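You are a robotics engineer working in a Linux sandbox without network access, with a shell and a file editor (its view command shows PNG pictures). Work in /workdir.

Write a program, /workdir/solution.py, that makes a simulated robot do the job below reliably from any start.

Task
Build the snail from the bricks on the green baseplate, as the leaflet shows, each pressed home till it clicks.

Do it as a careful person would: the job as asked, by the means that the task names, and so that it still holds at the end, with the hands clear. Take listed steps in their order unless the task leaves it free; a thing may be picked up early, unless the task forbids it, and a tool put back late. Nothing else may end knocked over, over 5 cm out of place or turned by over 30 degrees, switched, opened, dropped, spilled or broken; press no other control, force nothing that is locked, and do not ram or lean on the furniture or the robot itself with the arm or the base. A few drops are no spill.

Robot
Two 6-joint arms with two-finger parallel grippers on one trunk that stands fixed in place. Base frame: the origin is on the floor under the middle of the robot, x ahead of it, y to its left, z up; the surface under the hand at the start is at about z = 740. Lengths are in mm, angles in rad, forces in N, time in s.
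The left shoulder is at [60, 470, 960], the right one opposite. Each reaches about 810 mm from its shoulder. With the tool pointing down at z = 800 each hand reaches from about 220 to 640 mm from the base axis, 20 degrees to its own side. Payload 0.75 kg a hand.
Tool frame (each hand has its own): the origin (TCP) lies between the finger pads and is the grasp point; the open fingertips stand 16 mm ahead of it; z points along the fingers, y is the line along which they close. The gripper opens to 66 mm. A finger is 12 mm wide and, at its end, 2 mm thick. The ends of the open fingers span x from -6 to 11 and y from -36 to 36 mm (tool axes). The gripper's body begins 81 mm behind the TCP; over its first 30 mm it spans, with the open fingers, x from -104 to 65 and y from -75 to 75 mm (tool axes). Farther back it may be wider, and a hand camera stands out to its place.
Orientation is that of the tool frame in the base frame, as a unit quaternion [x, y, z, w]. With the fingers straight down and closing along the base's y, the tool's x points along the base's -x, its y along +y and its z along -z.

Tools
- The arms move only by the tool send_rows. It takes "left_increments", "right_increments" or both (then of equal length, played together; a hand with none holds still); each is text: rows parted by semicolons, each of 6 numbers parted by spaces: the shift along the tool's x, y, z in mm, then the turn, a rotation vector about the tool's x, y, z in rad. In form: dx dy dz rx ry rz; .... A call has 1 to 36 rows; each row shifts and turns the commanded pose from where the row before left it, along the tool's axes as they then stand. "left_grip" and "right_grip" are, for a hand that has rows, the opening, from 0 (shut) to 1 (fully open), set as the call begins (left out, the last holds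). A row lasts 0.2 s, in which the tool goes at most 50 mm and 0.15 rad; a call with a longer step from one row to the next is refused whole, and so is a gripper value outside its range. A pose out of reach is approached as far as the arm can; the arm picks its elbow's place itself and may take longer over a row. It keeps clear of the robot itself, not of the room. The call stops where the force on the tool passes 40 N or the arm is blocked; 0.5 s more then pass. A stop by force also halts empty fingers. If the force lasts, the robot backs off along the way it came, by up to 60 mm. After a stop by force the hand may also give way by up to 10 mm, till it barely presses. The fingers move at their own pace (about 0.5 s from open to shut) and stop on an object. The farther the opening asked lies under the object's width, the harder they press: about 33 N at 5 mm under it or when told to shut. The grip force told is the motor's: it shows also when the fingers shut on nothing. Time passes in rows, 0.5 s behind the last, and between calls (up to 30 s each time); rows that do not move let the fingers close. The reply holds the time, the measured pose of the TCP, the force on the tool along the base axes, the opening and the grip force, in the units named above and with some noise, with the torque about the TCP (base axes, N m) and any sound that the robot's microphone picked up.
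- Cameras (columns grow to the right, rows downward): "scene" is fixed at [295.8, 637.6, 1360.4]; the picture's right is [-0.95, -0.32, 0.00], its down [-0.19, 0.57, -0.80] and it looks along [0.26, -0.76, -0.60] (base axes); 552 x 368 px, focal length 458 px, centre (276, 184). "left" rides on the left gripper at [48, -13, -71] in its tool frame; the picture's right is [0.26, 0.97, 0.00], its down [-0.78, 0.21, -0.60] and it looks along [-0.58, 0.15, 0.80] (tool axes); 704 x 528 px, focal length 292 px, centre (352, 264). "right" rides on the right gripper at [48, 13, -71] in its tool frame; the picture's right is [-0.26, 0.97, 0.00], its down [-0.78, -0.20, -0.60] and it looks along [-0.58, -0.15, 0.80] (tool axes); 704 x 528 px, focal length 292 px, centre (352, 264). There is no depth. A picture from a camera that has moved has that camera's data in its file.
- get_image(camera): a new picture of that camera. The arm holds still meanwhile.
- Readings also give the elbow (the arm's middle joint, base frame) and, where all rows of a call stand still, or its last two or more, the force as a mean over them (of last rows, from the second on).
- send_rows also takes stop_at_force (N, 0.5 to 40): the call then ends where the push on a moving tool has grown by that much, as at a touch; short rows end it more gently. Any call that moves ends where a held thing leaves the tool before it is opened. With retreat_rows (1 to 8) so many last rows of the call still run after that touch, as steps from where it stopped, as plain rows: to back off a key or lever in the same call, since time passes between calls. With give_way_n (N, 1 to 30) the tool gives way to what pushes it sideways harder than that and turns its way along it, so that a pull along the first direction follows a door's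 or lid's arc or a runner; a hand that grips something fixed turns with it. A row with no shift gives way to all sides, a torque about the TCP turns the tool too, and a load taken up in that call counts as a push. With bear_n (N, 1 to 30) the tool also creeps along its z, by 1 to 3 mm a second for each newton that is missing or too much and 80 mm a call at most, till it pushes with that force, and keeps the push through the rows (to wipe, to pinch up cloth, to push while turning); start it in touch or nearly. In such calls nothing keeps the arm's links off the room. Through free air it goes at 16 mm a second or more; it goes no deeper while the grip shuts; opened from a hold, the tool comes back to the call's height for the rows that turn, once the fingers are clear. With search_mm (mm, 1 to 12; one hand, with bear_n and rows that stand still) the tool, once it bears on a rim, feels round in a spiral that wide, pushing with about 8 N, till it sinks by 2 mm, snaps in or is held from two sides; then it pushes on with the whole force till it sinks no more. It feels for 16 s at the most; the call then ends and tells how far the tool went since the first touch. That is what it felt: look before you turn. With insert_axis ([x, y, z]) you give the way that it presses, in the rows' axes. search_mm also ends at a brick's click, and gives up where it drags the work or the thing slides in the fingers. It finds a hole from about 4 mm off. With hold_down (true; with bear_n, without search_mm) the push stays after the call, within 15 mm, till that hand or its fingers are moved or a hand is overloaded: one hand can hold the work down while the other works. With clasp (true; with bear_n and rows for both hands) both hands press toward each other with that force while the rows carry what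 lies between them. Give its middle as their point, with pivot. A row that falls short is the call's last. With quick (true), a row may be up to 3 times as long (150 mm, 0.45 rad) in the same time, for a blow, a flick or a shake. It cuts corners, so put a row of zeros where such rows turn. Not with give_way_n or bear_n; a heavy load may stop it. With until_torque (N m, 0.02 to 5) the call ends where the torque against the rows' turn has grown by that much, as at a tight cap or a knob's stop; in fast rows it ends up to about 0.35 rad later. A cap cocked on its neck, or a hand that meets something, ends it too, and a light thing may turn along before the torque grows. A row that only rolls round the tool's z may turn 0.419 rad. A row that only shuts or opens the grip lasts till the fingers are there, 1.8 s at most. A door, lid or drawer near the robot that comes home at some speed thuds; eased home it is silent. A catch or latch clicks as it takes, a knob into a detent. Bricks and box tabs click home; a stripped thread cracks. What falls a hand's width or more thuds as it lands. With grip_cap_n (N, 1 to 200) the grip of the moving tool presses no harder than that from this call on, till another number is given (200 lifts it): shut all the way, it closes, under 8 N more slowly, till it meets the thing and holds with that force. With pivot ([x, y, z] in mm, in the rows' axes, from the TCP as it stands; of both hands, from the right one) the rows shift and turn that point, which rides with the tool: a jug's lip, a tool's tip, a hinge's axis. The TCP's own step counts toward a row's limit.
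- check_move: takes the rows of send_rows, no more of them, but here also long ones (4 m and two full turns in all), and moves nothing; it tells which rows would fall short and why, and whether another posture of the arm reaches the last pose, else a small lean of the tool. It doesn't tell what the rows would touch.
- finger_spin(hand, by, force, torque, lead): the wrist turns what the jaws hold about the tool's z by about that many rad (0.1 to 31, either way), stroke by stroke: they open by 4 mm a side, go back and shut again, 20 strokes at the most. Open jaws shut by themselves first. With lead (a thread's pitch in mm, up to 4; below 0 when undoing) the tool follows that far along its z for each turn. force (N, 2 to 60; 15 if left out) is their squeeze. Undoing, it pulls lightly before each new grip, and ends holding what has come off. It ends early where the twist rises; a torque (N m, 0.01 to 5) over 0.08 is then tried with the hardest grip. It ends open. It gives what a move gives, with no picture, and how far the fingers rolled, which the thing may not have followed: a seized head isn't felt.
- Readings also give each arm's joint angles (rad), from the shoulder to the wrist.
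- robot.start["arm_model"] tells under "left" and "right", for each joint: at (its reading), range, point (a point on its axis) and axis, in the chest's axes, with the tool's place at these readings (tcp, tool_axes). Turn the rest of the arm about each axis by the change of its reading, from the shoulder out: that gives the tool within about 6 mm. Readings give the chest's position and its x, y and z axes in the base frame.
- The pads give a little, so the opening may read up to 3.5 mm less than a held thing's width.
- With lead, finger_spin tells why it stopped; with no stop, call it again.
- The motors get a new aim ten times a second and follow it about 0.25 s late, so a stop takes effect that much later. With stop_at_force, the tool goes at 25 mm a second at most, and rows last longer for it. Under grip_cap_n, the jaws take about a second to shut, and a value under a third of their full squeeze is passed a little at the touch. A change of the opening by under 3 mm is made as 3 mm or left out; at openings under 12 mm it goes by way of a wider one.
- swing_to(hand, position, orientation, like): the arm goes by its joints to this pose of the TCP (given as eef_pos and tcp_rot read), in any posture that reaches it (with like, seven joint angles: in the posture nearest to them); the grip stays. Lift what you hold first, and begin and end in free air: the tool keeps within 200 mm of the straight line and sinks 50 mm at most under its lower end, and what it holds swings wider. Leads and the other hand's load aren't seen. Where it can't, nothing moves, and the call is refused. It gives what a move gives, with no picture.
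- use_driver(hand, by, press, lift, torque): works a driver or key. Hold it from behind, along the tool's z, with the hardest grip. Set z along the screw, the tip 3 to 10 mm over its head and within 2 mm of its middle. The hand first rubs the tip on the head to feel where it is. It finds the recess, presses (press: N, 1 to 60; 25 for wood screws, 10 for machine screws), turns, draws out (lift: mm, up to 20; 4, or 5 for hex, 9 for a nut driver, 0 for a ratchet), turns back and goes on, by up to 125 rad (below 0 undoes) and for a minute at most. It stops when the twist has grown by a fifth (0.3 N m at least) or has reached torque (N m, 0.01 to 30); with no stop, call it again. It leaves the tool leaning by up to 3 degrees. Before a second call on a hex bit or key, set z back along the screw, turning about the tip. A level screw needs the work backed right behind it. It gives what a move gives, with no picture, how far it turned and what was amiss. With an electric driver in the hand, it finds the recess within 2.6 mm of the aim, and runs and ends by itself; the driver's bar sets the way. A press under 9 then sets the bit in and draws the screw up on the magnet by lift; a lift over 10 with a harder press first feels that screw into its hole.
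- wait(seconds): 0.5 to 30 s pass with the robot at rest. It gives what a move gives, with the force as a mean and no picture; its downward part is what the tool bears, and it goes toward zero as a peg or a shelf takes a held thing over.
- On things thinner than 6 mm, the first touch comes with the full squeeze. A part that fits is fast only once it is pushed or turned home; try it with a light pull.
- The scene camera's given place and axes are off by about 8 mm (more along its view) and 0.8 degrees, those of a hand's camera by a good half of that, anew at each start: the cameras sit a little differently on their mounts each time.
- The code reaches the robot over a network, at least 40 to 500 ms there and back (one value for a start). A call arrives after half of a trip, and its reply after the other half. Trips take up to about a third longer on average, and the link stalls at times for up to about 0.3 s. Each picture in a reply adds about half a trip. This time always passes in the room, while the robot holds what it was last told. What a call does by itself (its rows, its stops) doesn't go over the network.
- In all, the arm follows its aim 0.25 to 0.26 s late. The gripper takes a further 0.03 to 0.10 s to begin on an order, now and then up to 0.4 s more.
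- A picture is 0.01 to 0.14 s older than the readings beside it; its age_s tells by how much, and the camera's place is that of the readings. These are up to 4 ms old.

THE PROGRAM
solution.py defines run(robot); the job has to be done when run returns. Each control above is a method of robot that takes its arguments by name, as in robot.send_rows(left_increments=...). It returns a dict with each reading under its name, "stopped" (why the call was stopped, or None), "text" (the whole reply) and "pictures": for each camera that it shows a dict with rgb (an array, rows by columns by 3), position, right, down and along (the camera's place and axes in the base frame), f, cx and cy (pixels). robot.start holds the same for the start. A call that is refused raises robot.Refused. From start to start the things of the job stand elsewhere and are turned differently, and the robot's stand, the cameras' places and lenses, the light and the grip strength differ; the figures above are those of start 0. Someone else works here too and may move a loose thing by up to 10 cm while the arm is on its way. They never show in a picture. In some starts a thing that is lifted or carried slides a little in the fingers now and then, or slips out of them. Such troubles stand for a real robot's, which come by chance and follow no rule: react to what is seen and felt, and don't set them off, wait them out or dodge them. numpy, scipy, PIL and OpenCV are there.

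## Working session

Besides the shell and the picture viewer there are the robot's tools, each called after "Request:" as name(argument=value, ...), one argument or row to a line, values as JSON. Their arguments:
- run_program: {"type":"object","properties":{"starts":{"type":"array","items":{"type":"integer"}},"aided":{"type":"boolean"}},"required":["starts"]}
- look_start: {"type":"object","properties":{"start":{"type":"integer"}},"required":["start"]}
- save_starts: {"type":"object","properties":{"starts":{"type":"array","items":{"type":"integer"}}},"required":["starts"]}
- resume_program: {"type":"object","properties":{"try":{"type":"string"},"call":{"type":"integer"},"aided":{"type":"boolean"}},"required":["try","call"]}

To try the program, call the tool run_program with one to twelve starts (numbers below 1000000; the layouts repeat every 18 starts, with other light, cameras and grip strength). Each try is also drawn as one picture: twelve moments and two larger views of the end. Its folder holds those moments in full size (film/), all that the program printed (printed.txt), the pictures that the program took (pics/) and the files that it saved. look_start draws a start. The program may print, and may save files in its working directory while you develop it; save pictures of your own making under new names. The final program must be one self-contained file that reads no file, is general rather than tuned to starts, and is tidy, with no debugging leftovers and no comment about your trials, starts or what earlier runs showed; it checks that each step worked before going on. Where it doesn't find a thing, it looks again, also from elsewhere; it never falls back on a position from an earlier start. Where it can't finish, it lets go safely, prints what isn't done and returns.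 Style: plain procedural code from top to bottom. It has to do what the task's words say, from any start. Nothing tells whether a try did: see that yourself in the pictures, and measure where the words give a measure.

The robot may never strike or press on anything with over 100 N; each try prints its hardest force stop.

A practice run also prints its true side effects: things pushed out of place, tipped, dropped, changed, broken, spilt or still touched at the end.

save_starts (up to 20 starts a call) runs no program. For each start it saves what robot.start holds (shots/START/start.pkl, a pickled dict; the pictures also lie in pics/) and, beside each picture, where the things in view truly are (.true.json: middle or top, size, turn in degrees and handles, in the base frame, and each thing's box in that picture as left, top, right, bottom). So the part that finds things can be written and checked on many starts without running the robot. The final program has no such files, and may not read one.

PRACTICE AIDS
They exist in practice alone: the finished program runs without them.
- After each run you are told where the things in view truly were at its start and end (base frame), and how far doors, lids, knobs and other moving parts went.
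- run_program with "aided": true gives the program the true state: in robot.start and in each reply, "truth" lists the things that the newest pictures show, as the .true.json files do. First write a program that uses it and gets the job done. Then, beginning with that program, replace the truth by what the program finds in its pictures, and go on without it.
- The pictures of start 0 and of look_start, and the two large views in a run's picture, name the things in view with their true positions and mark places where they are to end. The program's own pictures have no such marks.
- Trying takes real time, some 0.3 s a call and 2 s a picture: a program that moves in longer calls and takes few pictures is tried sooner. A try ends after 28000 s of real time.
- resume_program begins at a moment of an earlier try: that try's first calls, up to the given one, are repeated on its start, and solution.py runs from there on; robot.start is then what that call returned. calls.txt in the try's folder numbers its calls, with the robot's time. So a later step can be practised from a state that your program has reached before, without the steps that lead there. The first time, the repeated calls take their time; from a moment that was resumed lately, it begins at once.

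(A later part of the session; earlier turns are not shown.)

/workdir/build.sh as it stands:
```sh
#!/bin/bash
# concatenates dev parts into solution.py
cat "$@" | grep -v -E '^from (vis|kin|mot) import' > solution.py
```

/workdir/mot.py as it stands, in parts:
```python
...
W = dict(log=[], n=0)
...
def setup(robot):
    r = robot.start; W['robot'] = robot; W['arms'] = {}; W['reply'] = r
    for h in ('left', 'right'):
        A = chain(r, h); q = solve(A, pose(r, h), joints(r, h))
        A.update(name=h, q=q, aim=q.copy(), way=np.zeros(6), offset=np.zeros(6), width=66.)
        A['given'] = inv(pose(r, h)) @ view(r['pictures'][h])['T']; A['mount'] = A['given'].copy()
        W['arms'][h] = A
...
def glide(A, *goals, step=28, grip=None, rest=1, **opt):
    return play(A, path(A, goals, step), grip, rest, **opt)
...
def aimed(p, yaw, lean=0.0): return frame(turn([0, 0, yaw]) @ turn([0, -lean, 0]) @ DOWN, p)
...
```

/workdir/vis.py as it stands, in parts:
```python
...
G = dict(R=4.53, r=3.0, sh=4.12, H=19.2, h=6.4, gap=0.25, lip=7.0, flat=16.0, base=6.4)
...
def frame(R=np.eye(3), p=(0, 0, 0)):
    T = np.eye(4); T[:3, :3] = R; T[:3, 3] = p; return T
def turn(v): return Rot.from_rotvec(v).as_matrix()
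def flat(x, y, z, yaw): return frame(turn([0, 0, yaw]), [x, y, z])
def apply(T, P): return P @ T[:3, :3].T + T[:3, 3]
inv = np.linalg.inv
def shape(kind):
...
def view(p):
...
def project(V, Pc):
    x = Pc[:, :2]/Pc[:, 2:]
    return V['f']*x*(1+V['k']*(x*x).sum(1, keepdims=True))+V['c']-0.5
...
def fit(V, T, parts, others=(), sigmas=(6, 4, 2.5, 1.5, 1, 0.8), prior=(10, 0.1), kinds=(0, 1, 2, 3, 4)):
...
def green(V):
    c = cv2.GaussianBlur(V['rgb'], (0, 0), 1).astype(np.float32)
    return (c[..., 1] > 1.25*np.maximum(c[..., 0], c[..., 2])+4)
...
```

View /workdir/v/a.png

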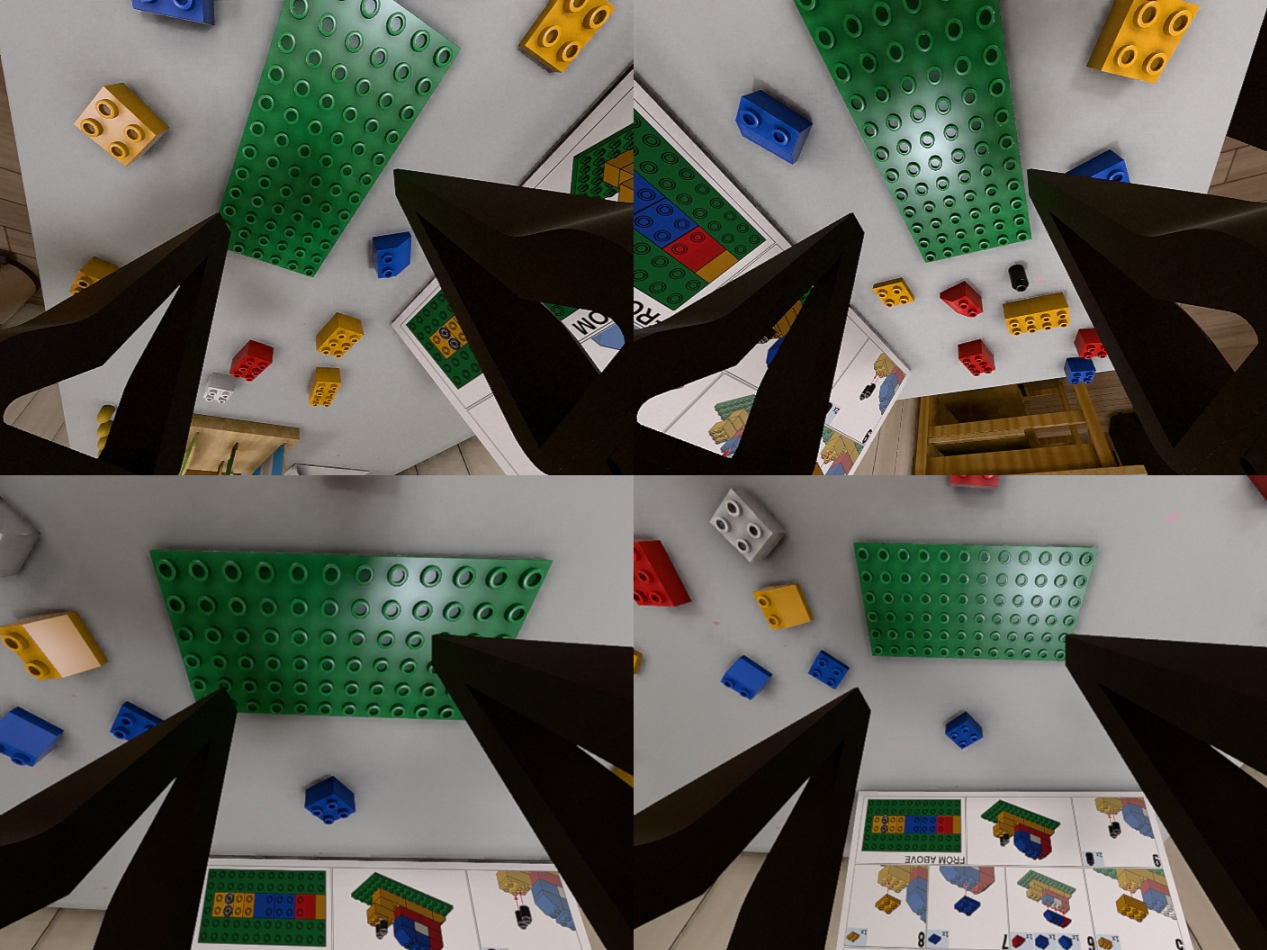

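```bash
cd /workdir; cat >> vis.py <<'E'
def floor_map(V, z, x0, y0, nx, ny, scale):
    K = np.array([[V['f'], 0, V['c'][0]-0.5], [0, V['f'], V['c'][1]-0.5], [0, 0, 1]])
    return K @ inv(V['T'])[:3] @ np.array([[1/scale, 0, x0], [0, 1/scale, y0], [0, 0, z], [0, 0, 1]])
def on_plane(V, uv, T, z):
    C = inv(T) @ V['T']; r = np.c_[(uv+0.5-V['c'])/V['f'], np.ones(len(uv))] @ C[:3, :3].T
    return C[:3, 3]+r*((z-C[2, 3])/r[:, 2:])
def stud_marks(V, z, reach=330):
    s = 1.5; n = int(2*reach*s); x0, y0 = V['T'][:2, 3]+100*V['T'][:2, 2]-reach
    H = floor_map(V, z, x0, y0, n, n, s)
    warp = lambda im: cv2.warpPerspective(im, H, (n, n), flags=cv2.INTER_LINEAR | cv2.WARP_INVERSE_MAP)
    im = warp(V['img']); ok = warp((~V['mask']).astype(np.float32)) > 0.99
    j, i = np.mgrid[:n, :n]; ok &= H[2, 0]*i+H[2, 1]*j+H[2, 2] > 20
    gx, gy = cv2.Sobel(im, -1, 1, 0)/8, cv2.Sobel(im, -1, 0, 1)/8
    xx, yy, xy = (gx*gx).sum(2), (gy*gy).sum(2), (gx*gy).sum(2); w = ok/(xx+yy+4)
    v, u = np.mgrid[-8:9, -8:9]; r = np.hypot(u, v)/s; band = ((r > 2.4) & (r < 5))*1.0; band /= band.sum(); t = 2*np.arctan2(v, u)
    resp = cv2.filter2D((xx-yy)*w, -1, band*np.cos(t))+cv2.filter2D(2*xy*w, -1, band*np.sin(t))
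    j, i = np.nonzero((resp == cv2.dilate(resp, np.ones((15, 15)))) & (resp > 0.25) & ok)
    return np.c_[x0+i/s, y0+j/s, z+0*i], resp[j, i]
def pixels(V, P):
    Pc = apply(inv(V['T']), P); uv = project(V, Pc); h, w = V['mask'].shape
    ok = (Pc[:, 2] > 20) & (uv[:, 0] > 4) & (uv[:, 0] < w-5) & (uv[:, 1] > 4) & (uv[:, 1] < h-5)
    ij = np.where(ok[:, None], uv, 0).round().astype(int)
    return uv, (ij[:, 1], ij[:, 0]), ok & ~V['mask'][ij[:, 1], ij[:, 0]]
def find_plate(V):
    from scipy.optimize import least_squares
    top = G['base']+G['sh']; g = green(V)
    P, _ = stud_marks(V, 740+top)
    uv, ij, ok = pixels(V, P); ok &= cv2.dilate(g.astype(np.uint8), np.ones((15, 15)))[ij] > 0
    P, uv = P[ok], uv[ok]
    if len(P) < 10: return None
    d = (P[:, None, 0]-P[:, 0])+1j*(P[:, None, 1]-P[:, 1])
    side = np.abs(np.abs(d)-16) < 1.8
    cross = (side*np.exp(4j*np.angle(d))).sum(1); score = np.abs((np.abs(d) < 36) @ cross)*(np.abs(cross) > 2.5)
    k = np.argmax(score)
    if score[k] < 15: return None
    T0 = T = flat(*P[k, :2], 740, np.angle(cross[k])/4); x = np.zeros(6)
    for radius in (26, 40, 60, 90, 130, 220, 220):
        L = on_plane(V, uv, T, top)[:, :2]; cell = np.round(L/16)
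        use = (np.linalg.norm(L-16*cell, axis=1) < 3) & (np.linalg.norm(L, axis=1) < radius)
        x = least_squares(lambda x: np.r_[(on_plane(V, uv[use], T0 @ frame(turn(x[3:]/100), x[:3]), top)[:, :2]-16*cell[use]).ravel()*2, x/[5, 5, 10, 3, 3, 10]], x, loss='soft_l1').x
        T = T0 @ frame(turn(x[3:]/100), x[:3])
    i, j = np.mgrid[-13:14, -13:14]
    c = cv2.GaussianBlur(V['rgb'], (0, 0), 1).astype(np.float32); pale = (c.max(2) < 1.3*c.min(2))
    ev = np.zeros(i.size)
    for a, b in ((-5, -5), (-5, 5), (5, -5), (5, 5)):
        _, ij, ok = pixels(V, apply(T, np.c_[i.ravel()*16+a, j.ravel()*16+b, np.full(i.size, G['base'])]))
        ev += ok*(g[ij]*1.0-pale[ij])/4
    ev = ev.reshape(i.shape); cell = cell[use & (np.abs(cell) < 14).all(1)].astype(int)+13
    ev[cell[:, 0], cell[:, 1]] = 1
    options = sorted(((ev[a:a+n, b:b+m].sum(), a, b, n, m) for n, m in ((12, 6), (6, 12)) for a in range(14-n, 14) for b in range(14-m, 14)), reverse=True)
    s, a, b, n, m = options[0]
    if s < 15 or s-options[1][0] < 1.0: return None
    return T @ flat((a-13+(n-1)/2)*16, (b-13+(m-1)/2)*16, 0, 0 if n == 12 else np.pi/2)
E
cat > e4.py <<'E'
import pickle
def run(robot):
    np.set_printoptions(precision=2, suppress=True, linewidth=200)
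    setup(robot); log = []
    L, R = W['arms']['left'], W['arms']['right']
    glide(L, aimed([330, 400, 960], -np.pi/2+0.3))
    for A, ys, yaw in ((R, (-470, -380, -290, -200, -110), np.pi/2-0.26), (L, (400, 310, 220, 130), -np.pi/2+0.26)):
        for y in ys:
            glide(A, aimed([450, y, 920], yaw, -0.15))
            p = robot.get_image(camera=A['name'])['pictures'][A['name']]; log.append((A['name'], W['reply'], p))
        glide(A, aimed([330, 400*np.sign(y), 960], yaw))
    pickle.dump((robot.start, log), open('log.pkl', 'wb'))
E
./build.sh vis.py kin.py mot.py e4.py
cat > t9.py <<'E'
from vis import *
from kin import *
import pickle,time
np.set_printoptions(precision=1, suppress=True, linewidth=200)
S=shape('base')
for s in (7,11,12):
  plate,log=pickle.load(open(f'runs/005_start{s}/log.pkl','rb')); o=[]
  for k,(h,r,p) in enumerate(log):
    V=view(p); t=time.time(); T=find_plate(V)
    if T is None: o.append('none'); continue
    T,d=fit(V,T,[(S,np.eye(4))],sigmas=(2,1.5,1,0.8),prior=(50,.3))
    o.append('%.2f/%.0f'%(d['conf'].mean(),np.linalg.norm(T[:2,3]-plate['centre'][:2])))
  print(s,' '.join(o),time.time()-t)
E
python3 t9.py
```

```text
7 0.94/15 0.96/21 0.95/11 0.94/30 none 0.96/20 0.92/15 0.93/11 0.94/18 0.94/11 0.92/28 0.94/23 0.93/22 0.86/13 0.88/20 0.89/18 0.3021690845489502
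11 0.95/4 none none none none 0.95/5 0.96/6 0.97/6 0.95/9 0.96/12 0.95/15 0.97/34 0.97/23 none 0.93/47 0.95/39 0.96/35 0.95/36 0.96/26 none 0.19888806343078613
12 0.87/16 0.88/15 0.91/3 0.80/29 0.78/22 0.82/18 0.79/11 0.84/4 0.85/4 0.95/2 0.96/3 0.97/9 0.96/8 0.92/1 0.95/0 0.95/1 0.93/10 0.95/9 0.95/8 0.3111240863800049
```

Request:
run_program(
  starts=[0,2,3,4,5,6,8,9,10],
)

```text
start 0: the program ran to its end; ended at 32 s after 21 calls; force stops 0; side effects: none; picture: runs/007_start0/film.png
truly, at the start (base frame, mm): green base plate middle [528.0, -85.0, 745.0], turned 89.0 degrees; yellow two-by-two sloped brick middle [422.0, -338.0, 752.0], turned -4.0 degrees; yellow two-by-four brick middle [396.0, 85.0, 752.0], turned -80.0 degrees; yellow two-by-four brick middle [510.0, -346.0, 752.0], turned 68.0 degrees; red two-by-three brick middle [485.0, 58.0, 752.0], turned 89.0 degrees; red two-by-three brick middle [432.0, -50.0, 752.0], turned 151.0 degrees; yellow two-by-two brick middle [497.0, 224.0, 752.0], turned 24.0 degrees; red two-by-two brick middle [369.0, -30.0, 752.0], turned 168.0 degrees; white two-by-two brick middle [533.0, -262.0, 752.0], turned 180.0 degrees; blue two-by-two brick middle [494.0, 169.0, 752.0], turned -98.0 degrees; yellow two-by-three brick middle [671.0, -372.0, 752.0], turned 66.0 degrees; red two-by-two sloped brick middle [537.0, 72.0, 752.0], turned -157.0 degrees; blue two-by-two brick middle [679.0, 220.0, 752.0], turned -57.0 degrees; blue two-by-two sloped brick middle [642.0, -100.0, 752.0], turned -23.0 degrees; blue two-by-two building plate middle [602.0, -225.0, 745.0], turned 7.0 degrees; yellow two-by-two building plate middle [389.0, -152.0, 745.0], turned -83.0 degrees
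truly, at the end (base frame, mm): green base plate middle [528.0, -85.0, 745.0], turned 89.0 degrees; yellow two-by-two sloped brick middle [422.0, -338.0, 752.0], turned -4.0 degrees; yellow two-by-four brick middle [396.0, 85.0, 752.0], turned -80.0 degrees; yellow two-by-four brick middle [510.0, -346.0, 752.0], turned 68.0 degrees; red two-by-three brick middle [485.0, 58.0, 752.0], turned 89.0 degrees; red two-by-three brick middle [432.0, -50.0, 752.0], turned 151.0 degrees; yellow two-by-two brick middle [497.0, 224.0, 752.0], turned 24.0 degrees; red two-by-two brick middle [369.0, -30.0, 752.0], turned 168.0 degrees; white two-by-two brick middle [533.0, -262.0, 752.0], turned 180.0 degrees; blue two-by-two brick middle [494.0, 169.0, 752.0], turned -98.0 degrees; yellow two-by-three brick middle [671.0, -372.0, 752.0], turned 66.0 degrees; red two-by-two sloped brick middle [537.0, 72.0, 752.0], turned -157.0 degrees; blue two-by-two brick middle [679.0, 220.0, 752.0], turned -57.0 degrees; blue two-by-two sloped brick middle [642.0, -100.0, 752.0], turned -23.0 degrees; blue two-by-two building plate middle [602.0, -225.0, 745.0], turned 7.0 degrees; yellow two-by-two building plate middle [389.0, -152.0, 745.0], turned -83.0 degrees

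start 2: the program ran to its end; ended at 32 s after 21 calls; force stops 0; side effects: none; picture: runs/007_start2/film.png
truly, at the start (base frame, mm): green base plate middle [515.0, -185.0, 745.0], turned 83.0 degrees; yellow two-by-two sloped brick middle [652.0, -256.0, 752.0], turned -5.0 degrees; yellow two-by-four brick middle [452.0, 80.0, 752.0], turned -146.0 degrees; yellow two-by-four brick middle [505.0, -399.0, 752.0], turned 173.0 degrees; red two-by-three brick middle [393.0, 160.0, 752.0], turned 134.0 degrees; red two-by-three brick middle [630.0, -75.0, 752.0], turned -106.0 degrees; yellow two-by-two brick middle [480.0, -45.0, 752.0], turned -117.0 degrees; red two-by-two brick middle [593.0, 132.0, 752.0], turned -103.0 degrees; white two-by-two brick middle [635.0, -337.0, 752.0], turned 104.0 degrees; blue two-by-two brick middle [555.0, -39.0, 752.0], turned -155.0 degrees; yellow two-by-three brick middle [400.0, -26.0, 752.0], turned 84.0 degrees; red two-by-two sloped brick middle [389.0, -127.0, 752.0], turned -13.0 degrees; blue two-by-two brick middle [566.0, 20.0, 752.0], turned 113.0 degrees; blue two-by-two sloped brick middle [563.0, -452.0, 752.0], turned -3.0 degrees; blue two-by-two building plate middle [423.0, -489.0, 745.0], turned 0.0 degrees; yellow two-by-two building plate middle [388.0, -289.0, 745.0], turned -146.0 degrees
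truly, at the end (base frame, mm): green base plate middle [515.0, -185.0, 745.0], turned 83.0 degrees; yellow two-by-two sloped brick middle [652.0, -256.0, 752.0], turned -5.0 degrees; yellow two-by-four brick middle [452.0, 80.0, 752.0], turned -146.0 degrees; yellow two-by-four brick middle [505.0, -399.0, 752.0], turned 173.0 degrees; red two-by-three brick middle [393.0, 160.0, 752.0], turned 134.0 degrees; red two-by-three brick middle [630.0, -75.0, 752.0], turned -106.0 degrees; yellow two-by-two brick middle [480.0, -45.0, 752.0], turned -117.0 degrees; red two-by-two brick middle [593.0, 132.0, 752.0], turned -103.0 degrees; white two-by-two brick middle [635.0, -337.0, 752.0], turned 104.0 degrees; blue two-by-two brick middle [555.0, -39.0, 752.0], turned -155.0 degrees; yellow two-by-three brick middle [400.0, -26.0, 752.0], turned 84.0 degrees; red two-by-two sloped brick middle [389.0, -127.0, 752.0], turned -13.0 degrees; blue two-by-two brick middle [566.0, 20.0, 752.0], turned 113.0 degrees; blue two-by-two sloped brick middle [563.0, -452.0, 752.0], turned -3.0 degrees; blue two-by-two building plate middle [423.0, -489.0, 745.0], turned 0.0 degrees; yellow two-by-two building plate middle [388.0, -289.0, 745.0], turned -146.0 degrees

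start 3: the program ran to its end; ended at 34 s after 21 calls; force stops 0; side effects: none; picture: runs/007_start3/film.png
truly, at the start (base frame, mm): green base plate middle [485.0, -11.0, 745.0], turned 171.0 degrees; yellow two-by-two sloped brick middle [363.0, -122.0, 752.0], turned -141.0 degrees; yellow two-by-four brick middle [487.0, 119.0, 752.0], turned 114.0 degrees; yellow two-by-four brick middle [379.0, -248.0, 752.0], turned 108.0 degrees; red two-by-three brick middle [627.0, 193.0, 752.0], turned -49.0 degrees; red two-by-three brick middle [293.0, -187.0, 752.0], turned 103.0 degrees; yellow two-by-two brick middle [419.0, 100.0, 752.0], turned -177.0 degrees; red two-by-two brick middle [424.0, -178.0, 752.0], turned 101.0 degrees; white two-by-two brick middle [417.0, -329.0, 752.0], turned -171.0 degrees; blue two-by-two brick middle [292.0, 180.0, 752.0], turned 125.0 degrees; yellow two-by-three brick middle [443.0, -111.0, 752.0], turned 4.0 degrees; red two-by-two sloped brick middle [319.0, 34.0, 752.0], turned -148.0 degrees; blue two-by-two brick middle [382.0, 236.0, 752.0], turned -178.0 degrees; blue two-by-two sloped brick middle [320.0, -398.0, 752.0], turned 2.0 degrees; blue two-by-two building plate middle [526.0, -120.0, 745.0], turned 151.0 degrees; yellow two-by-two building plate middle [476.0, -233.0, 745.0], turned 75.0 degrees
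truly, at the end (base frame, mm): green base plate middle [485.0, -11.0, 745.0], turned 171.0 degrees; yellow two-by-two sloped brick middle [363.0, -122.0, 752.0], turned -141.0 degrees; yellow two-by-four brick middle [487.0, 119.0, 752.0], turned 114.0 degrees; yellow two-by-four brick middle [379.0, -248.0, 752.0], turned 108.0 degrees; red two-by-three brick middle [627.0, 193.0, 752.0], turned -49.0 degrees; red two-by-three brick middle [293.0, -187.0, 752.0], turned 103.0 degrees; yellow two-by-two brick middle [419.0, 100.0, 752.0], turned -177.0 degrees; red two-by-two brick middle [424.0, -178.0, 752.0], turned 101.0 degrees; white two-by-two brick middle [417.0, -329.0, 752.0], turned -171.0 degrees; blue two-by-two brick middle [292.0, 180.0, 752.0], turned 125.0 degrees; yellow two-by-three brick middle [443.0, -111.0, 752.0], turned 4.0 degrees; red two-by-two sloped brick middle [319.0, 34.0, 752.0], turned -148.0 degrees; blue two-by-two brick middle [382.0, 236.0, 752.0], turned -178.0 degrees; blue two-by-two sloped brick middle [320.0, -398.0, 752.0], turned 2.0 degrees; blue two-by-two building plate middle [526.0, -120.0, 745.0], turned 151.0 degrees; yellow two-by-two building plate middle [476.0, -233.0, 745.0], turned 75.0 degrees

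start 4: the program ran to its end; ended at 37 s after 21 calls; force stops 0; side effects: none; picture: runs/007_start4/film.png
truly, at the start (base frame, mm): green base plate middle [424.0, -53.0, 745.0], turned -85.0 degrees; yellow two-by-two sloped brick middle [364.0, -323.0, 752.0], turned 32.0 degrees; yellow two-by-four brick middle [285.0, 72.0, 752.0], turned -92.0 degrees; yellow two-by-four brick middle [416.0, -461.0, 752.0], turned 62.0 degrees; red two-by-three brick middle [296.0, -28.0, 752.0], turned 166.0 degrees; red two-by-three brick middle [294.0, -323.0, 752.0], turned 61.0 degrees; yellow two-by-two brick middle [481.0, 148.0, 752.0], turned -27.0 degrees; red two-by-two brick middle [522.0, -126.0, 752.0], turned -144.0 degrees; white two-by-two brick middle [318.0, -243.0, 752.0], turned -33.0 degrees; blue two-by-two brick middle [367.0, 178.0, 752.0], turned 118.0 degrees; yellow two-by-three brick middle [296.0, -122.0, 752.0], turned 21.0 degrees; red two-by-two sloped brick middle [506.0, 89.0, 752.0], turned 32.0 degrees; blue two-by-two brick middle [419.0, 101.0, 752.0], turned 88.0 degrees; blue two-by-two sloped brick middle [300.0, -461.0, 752.0], turned 164.0 degrees; blue two-by-two building plate middle [531.0, -253.0, 745.0], turned -91.0 degrees; yellow two-by-two building plate middle [417.0, -207.0, 745.0], turned -122.0 degrees
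truly, at the end (base frame, mm): green base plate middle [424.0, -53.0, 745.0], turned -85.0 degrees; yellow two-by-two sloped brick middle [364.0, -323.0, 752.0], turned 32.0 degrees; yellow two-by-four brick middle [285.0, 72.0, 752.0], turned -92.0 degrees; yellow two-by-four brick middle [416.0, -461.0, 752.0], turned 62.0 degrees; red two-by-three brick middle [296.0, -28.0, 752.0], turned 166.0 degrees; red two-by-three brick middle [294.0, -323.0, 752.0], turned 61.0 degrees; yellow two-by-two brick middle [481.0, 148.0, 752.0], turned -27.0 degrees; red two-by-two brick middle [522.0, -126.0, 752.0], turned -144.0 degrees; white two-by-two brick middle [318.0, -243.0, 752.0], turned -33.0 degrees; blue two-by-two brick middle [367.0, 178.0, 752.0], turned 118.0 degrees; yellow two-by-three brick middle [296.0, -122.0, 752.0], turned 21.0 degrees; red two-by-two sloped brick middle [506.0, 89.0, 752.0], turned 32.0 degrees; blue two-by-two brick middle [419.0, 101.0, 752.0], turned 88.0 degrees; blue two-by-two sloped brick middle [300.0, -461.0, 752.0], turned 164.0 degrees; blue two-by-two building plate middle [531.0, -253.0, 745.0], turned -91.0 degrees; yellow two-by-two building plate middle [417.0, -207.0, 745.0], turned -122.0 degrees

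start 5: the program ran to its end; ended at 34 s after 21 calls; force stops 0; side effects: none; picture: runs/007_start5/film.png
truly, at the start (base frame, mm): green base plate middle [517.0, -57.0, 745.0], turned 33.0 degrees; yellow two-by-two sloped brick middle [478.0, -217.0, 752.0], turned -136.0 degrees; yellow two-by-four brick middle [336.0, 107.0, 752.0], turned 95.0 degrees; yellow two-by-four brick middle [304.0, -180.0, 752.0], turned -86.0 degrees; red two-by-three brick middle [552.0, 213.0, 752.0], turned 87.0 degrees; red two-by-three brick middle [374.0, 28.0, 752.0], turned 100.0 degrees; yellow two-by-two brick middle [532.0, 83.0, 752.0], turned 31.0 degrees; red two-by-two brick middle [277.0, 53.0, 752.0], turned 164.0 degrees; white two-by-two brick middle [384.0, -186.0, 752.0], turned 52.0 degrees; blue two-by-two brick middle [313.0, -40.0, 752.0], turned -141.0 degrees; yellow two-by-three brick middle [403.0, -414.0, 752.0], turned -162.0 degrees; red two-by-two sloped brick middle [482.0, 168.0, 752.0], turned -158.0 degrees; blue two-by-two brick middle [418.0, 100.0, 752.0], turned -88.0 degrees; blue two-by-two sloped brick middle [368.0, -122.0, 752.0], turned -86.0 degrees; blue two-by-two building plate middle [321.0, -308.0, 745.0], turned 85.0 degrees; yellow two-by-two building plate middle [309.0, -102.0, 745.0], turned -59.0 degrees
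truly, at the end (base frame, mm): green base plate middle [517.0, -57.0, 745.0], turned 33.0 degrees; yellow two-by-two sloped brick middle [478.0, -217.0, 752.0], turned -136.0 degrees; yellow two-by-four brick middle [336.0, 107.0, 752.0], turned 95.0 degrees; yellow two-by-four brick middle [304.0, -180.0, 752.0], turned -86.0 degrees; red two-by-three brick middle [552.0, 213.0, 752.0], turned 87.0 degrees; red two-by-three brick middle [374.0, 28.0, 752.0], turned 100.0 degrees; yellow two-by-two brick middle [532.0, 83.0, 752.0], turned 31.0 degrees; red two-by-two brick middle [277.0, 53.0, 752.0], turned 164.0 degrees; white two-by-two brick middle [384.0, -186.0, 752.0], turned 52.0 degrees; blue two-by-two brick middle [313.0, -40.0, 752.0], turned -141.0 degrees; yellow two-by-three brick middle [403.0, -414.0, 752.0], turned -162.0 degrees; red two-by-two sloped brick middle [482.0, 168.0, 752.0], turned -158.0 degrees; blue two-by-two brick middle [418.0, 100.0, 752.0], turned -88.0 degrees; blue two-by-two sloped brick middle [368.0, -122.0, 752.0], turned -86.0 degrees; blue two-by-two building plate middle [321.0, -308.0, 745.0], turned 85.0 degrees; yellow two-by-two building plate middle [309.0, -102.0, 745.0], turned -59.0 degrees

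start 6: the program ran to its end; ended at 33 s after 21 calls; force stops 0; side effects: none; picture: runs/007_start6/film.png
truly, at the start (base frame, mm): green base plate middle [482.0, -71.0, 745.0], turned 91.0 degrees; yellow two-by-two sloped brick middle [618.0, -119.0, 752.0], turned -164.0 degrees; yellow two-by-four brick middle [494.0, 208.0, 752.0], turned -1.0 degrees; yellow two-by-four brick middle [364.0, -224.0, 752.0], turned -173.0 degrees; red two-by-three brick middle [566.0, 130.0, 752.0], turned -159.0 degrees; red two-by-three brick middle [446.0, -243.0, 752.0], turned -23.0 degrees; yellow two-by-two brick middle [340.0, 183.0, 752.0], turned 44.0 degrees; red two-by-two brick middle [354.0, 60.0, 752.0], turned 139.0 degrees; white two-by-two brick middle [532.0, -315.0, 752.0], turned -73.0 degrees; blue two-by-two brick middle [485.0, 98.0, 752.0], turned -19.0 degrees; yellow two-by-three brick middle [371.0, -156.0, 752.0], turned -164.0 degrees; red two-by-two sloped brick middle [599.0, -52.0, 752.0], turned 156.0 degrees; blue two-by-two brick middle [625.0, 219.0, 752.0], turned 143.0 degrees; blue two-by-two sloped brick middle [384.0, -92.0, 752.0], turned 49.0 degrees; blue two-by-two building plate middle [551.0, -256.0, 745.0], turned -82.0 degrees; yellow two-by-two building plate middle [474.0, -402.0, 745.0], turned 89.0 degrees
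truly, at the end (base frame, mm): green base plate middle [482.0, -71.0, 745.0], turned 91.0 degrees; yellow two-by-two sloped brick middle [618.0, -119.0, 752.0], turned -164.0 degrees; yellow two-by-four brick middle [494.0, 208.0, 752.0], turned -1.0 degrees; yellow two-by-four brick middle [364.0, -224.0, 752.0], turned -173.0 degrees; red two-by-three brick middle [566.0, 130.0, 752.0], turned -159.0 degrees; red two-by-three brick middle [446.0, -243.0, 752.0], turned -23.0 degrees; yellow two-by-two brick middle [340.0, 183.0, 752.0], turned 44.0 degrees; red two-by-two brick middle [354.0, 60.0, 752.0], turned 139.0 degrees; white two-by-two brick middle [532.0, -315.0, 752.0], turned -73.0 degrees; blue two-by-two brick middle [485.0, 98.0, 752.0], turned -19.0 degrees; yellow two-by-three brick middle [371.0, -156.0, 752.0], turned -164.0 degrees; red two-by-two sloped brick middle [599.0, -52.0, 752.0], turned 156.0 degrees; blue two-by-two brick middle [625.0, 219.0, 752.0], turned 143.0 degrees; blue two-by-two sloped brick middle [384.0, -92.0, 752.0], turned 49.0 degrees; blue two-by-two building plate middle [551.0, -256.0, 745.0], turned -82.0 degrees; yellow two-by-two building plate middle [474.0, -402.0, 745.0], turned 89.0 degrees

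start 8: the program ran to its end; ended at 31 s after 21 calls; force stops 0; side effects: none; picture: runs/007_start8/film.png
truly, at the start (base frame, mm): green base plate middle [530.0, -49.0, 745.0], turned 175.0 degrees; yellow two-by-two sloped brick middle [574.0, -332.0, 752.0], turned 154.0 degrees; yellow two-by-four brick middle [517.0, 57.0, 752.0], turned -89.0 degrees; yellow two-by-four brick middle [408.0, -249.0, 752.0], turned 60.0 degrees; red two-by-three brick middle [361.0, 198.0, 752.0], turned 77.0 degrees; red two-by-three brick middle [445.0, -462.0, 752.0], turned 124.0 degrees; yellow two-by-two brick middle [522.0, 159.0, 752.0], turned -2.0 degrees; red two-by-two brick middle [383.0, -136.0, 752.0], turned -39.0 degrees; white two-by-two brick middle [304.0, -118.0, 752.0], turned -5.0 degrees; blue two-by-two brick middle [282.0, -4.0, 752.0], turned -155.0 degrees; yellow two-by-three brick middle [328.0, -258.0, 752.0], turned 120.0 degrees; red two-by-two sloped brick middle [316.0, -66.0, 752.0], turned -4.0 degrees; blue two-by-two brick middle [394.0, 20.0, 752.0], turned -55.0 degrees; blue two-by-two sloped brick middle [531.0, -156.0, 752.0], turned -70.0 degrees; blue two-by-two building plate middle [509.0, -266.0, 745.0], turned -69.0 degrees; yellow two-by-two building plate middle [312.0, -407.0, 745.0], turned -89.0 degrees
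truly, at the end (base frame, mm): green base plate middle [530.0, -49.0, 745.0], turned 175.0 degrees; yellow two-by-two sloped brick middle [574.0, -332.0, 752.0], turned 154.0 degrees; yellow two-by-four brick middle [517.0, 57.0, 752.0], turned -89.0 degrees; yellow two-by-four brick middle [408.0, -249.0, 752.0], turned 60.0 degrees; red two-by-three brick middle [361.0, 198.0, 752.0], turned 77.0 degrees; red two-by-three brick middle [445.0, -462.0, 752.0], turned 124.0 degrees; yellow two-by-two brick middle [522.0, 159.0, 752.0], turned -2.0 degrees; red two-by-two brick middle [383.0, -136.0, 752.0], turned -39.0 degrees; white two-by-two brick middle [304.0, -118.0, 752.0], turned -5.0 degrees; blue two-by-two brick middle [282.0, -4.0, 752.0], turned -155.0 degrees; yellow two-by-three brick middle [328.0, -258.0, 752.0], turned 120.0 degrees; red two-by-two sloped brick middle [316.0, -66.0, 752.0], turned -4.0 degrees; blue two-by-two brick middle [394.0, 20.0, 752.0], turned -55.0 degrees; blue two-by-two sloped brick middle [531.0, -156.0, 752.0], turned -70.0 degrees; blue two-by-two building plate middle [509.0, -266.0, 745.0], turned -69.0 degrees; yellow two-by-two building plate middle [312.0, -407.0, 745.0], turned -89.0 degrees

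start 9: the program ran to its end; ended at 39 s after 21 calls; force stops 0; side effects: none; picture: runs/007_start9/film.png
truly, at the start (base frame, mm): green base plate middle [547.0, -5.0, 745.0], turned 174.0 degrees; yellow two-by-two sloped brick middle [516.0, -487.0, 752.0], turned 162.0 degrees; yellow two-by-four brick middle [357.0, -118.0, 752.0], turned 44.0 degrees; yellow two-by-four brick middle [338.0, -420.0, 752.0], turned 99.0 degrees; red two-by-three brick middle [480.0, -104.0, 752.0], turned -49.0 degrees; red two-by-three brick middle [446.0, -289.0, 752.0], turned 175.0 degrees; yellow two-by-two brick middle [617.0, 98.0, 752.0], turned 167.0 degrees; red two-by-two brick middle [361.0, 81.0, 752.0], turned 54.0 degrees; white two-by-two brick middle [546.0, -191.0, 752.0], turned 83.0 degrees; blue two-by-two brick middle [451.0, 159.0, 752.0], turned -48.0 degrees; yellow two-by-three brick middle [487.0, -216.0, 752.0], turned -13.0 degrees; red two-by-two sloped brick middle [482.0, 94.0, 752.0], turned -81.0 degrees; blue two-by-two brick middle [336.0, -22.0, 752.0], turned 68.0 degrees; blue two-by-two sloped brick middle [615.0, -244.0, 752.0], turned -5.0 degrees; blue two-by-two building plate middle [463.0, -352.0, 745.0], turned 12.0 degrees; yellow two-by-two building plate middle [337.0, -245.0, 745.0], turned 126.0 degrees
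truly, at the end (base frame, mm): green base plate middle [547.0, -5.0, 745.0], turned 174.0 degrees; yellow two-by-two sloped brick middle [516.0, -487.0, 752.0], turned 162.0 degrees; yellow two-by-four brick middle [357.0, -118.0, 752.0], turned 44.0 degrees; yellow two-by-four brick middle [338.0, -420.0, 752.0], turned 99.0 degrees; red two-by-three brick middle [480.0, -104.0, 752.0], turned -49.0 degrees; red two-by-three brick middle [446.0, -289.0, 752.0], turned 175.0 degrees; yellow two-by-two brick middle [617.0, 98.0, 752.0], turned 167.0 degrees; red two-by-two brick middle [361.0, 81.0, 752.0], turned 54.0 degrees; white two-by-two brick middle [546.0, -191.0, 752.0], turned 83.0 degrees; blue two-by-two brick middle [451.0, 159.0, 752.0], turned -48.0 degrees; yellow two-by-three brick middle [487.0, -216.0, 752.0], turned -13.0 degrees; red two-by-two sloped brick middle [482.0, 94.0, 752.0], turned -81.0 degrees; blue two-by-two brick middle [336.0, -22.0, 752.0], turned 68.0 degrees; blue two-by-two sloped brick middle [615.0, -244.0, 752.0], turned -5.0 degrees; blue two-by-two building plate middle [463.0, -352.0, 745.0], turned 12.0 degrees; yellow two-by-two building plate middle [337.0, -245.0, 745.0], turned 126.0 degrees

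start 10: the program ran to its end; ended at 32 s after 21 calls; force stops 0; side effects: none; picture: runs/007_start10/film.png
truly, at the start (base frame, mm): green base plate middle [379.0, -121.0, 745.0], turned 12.0 degrees; yellow two-by-two sloped brick middle [327.0, -483.0, 752.0], turned -25.0 degrees; yellow two-by-four brick middle [380.0, 126.0, 752.0], turned -4.0 degrees; yellow two-by-four brick middle [364.0, -328.0, 752.0], turned -134.0 degrees; red two-by-three brick middle [536.0, 96.0, 752.0], turned 6.0 degrees; red two-by-three brick middle [534.0, -97.0, 752.0], turned 162.0 degrees; yellow two-by-two brick middle [515.0, 164.0, 752.0], turned -58.0 degrees; red two-by-two brick middle [400.0, -7.0, 752.0], turned -146.0 degrees; white two-by-two brick middle [422.0, -236.0, 752.0], turned -82.0 degrees; blue two-by-two brick middle [490.0, -234.0, 752.0], turned 152.0 degrees; yellow two-by-three brick middle [315.0, -235.0, 752.0], turned -107.0 degrees; red two-by-two sloped brick middle [269.0, 61.0, 752.0], turned -98.0 degrees; blue two-by-two brick middle [402.0, 187.0, 752.0], turned 67.0 degrees; blue two-by-two sloped brick middle [455.0, -414.0, 752.0], turned 79.0 degrees; yellow two-by-two building plate middle [514.0, -296.0, 745.0], turned 89.0 degrees; black round brick middle [407.0, 74.0, 752.0], turned -4.0 degrees
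truly, at the end (base frame, mm): green base plate middle [379.0, -121.0, 745.0], turned 12.0 degrees; yellow two-by-two sloped brick middle [327.0, -483.0, 752.0], turned -25.0 degrees; yellow two-by-four brick middle [380.0, 126.0, 752.0], turned -4.0 degrees; yellow two-by-four brick middle [364.0, -328.0, 752.0], turned -134.0 degrees; red two-by-three brick middle [536.0, 96.0, 752.0], turned 6.0 degrees; red two-by-three brick middle [534.0, -97.0, 752.0], turned 162.0 degrees; yellow two-by-two brick middle [515.0, 164.0, 752.0], turned -58.0 degrees; red two-by-two brick middle [400.0, -7.0, 752.0], turned -146.0 degrees; white two-by-two brick middle [422.0, -236.0, 752.0], turned -82.0 degrees; blue two-by-two brick middle [490.0, -234.0, 752.0], turned 152.0 degrees; yellow two-by-three brick middle [315.0, -235.0, 752.0], turned -107.0 degrees; red two-by-two sloped brick middle [269.0, 61.0, 752.0], turned -98.0 degrees; blue two-by-two brick middle [402.0, 187.0, 752.0], turned 67.0 degrees; blue two-by-two sloped brick middle [455.0, -414.0, 752.0], turned 79.0 degrees; blue two-by-two building plate middle [491.0, -485.0, 745.0], turned 10.0 degrees; yellow two-by-two building plate middle [514.0, -296.0, 745.0], turned 89.0 degrees
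```

```bash
cd /workdir && ls && cat build.sh && wc -l *.py
```

```text
build.sh
e2.py
e3.py
e4.py
kin.py
mont.py
mot.py
pics
runs
shots
solution.py
start0
t1.py
t2.py
t3.py
t4.py
t5.py
t6.py
t7.py
t8.py
t9.py
v
vis.py
#!/bin/bash
# concatenates dev parts into solution.py
cat "$@" | grep -v -E '^from (vis|kin|mot) import' > solution.py
   36 e2.py
   71 e3.py
   12 e4.py
   27 kin.py
   12 mont.py
   97 mot.py
  330 solution.py
   15 t1.py
   25 t2.py
   22 t3.py
   21 t4.py
   30 t5.py
   15 t6.py
   45 t7.py
   23 t8.py
   13 t9.py
  197 vis.py
  991 total
```

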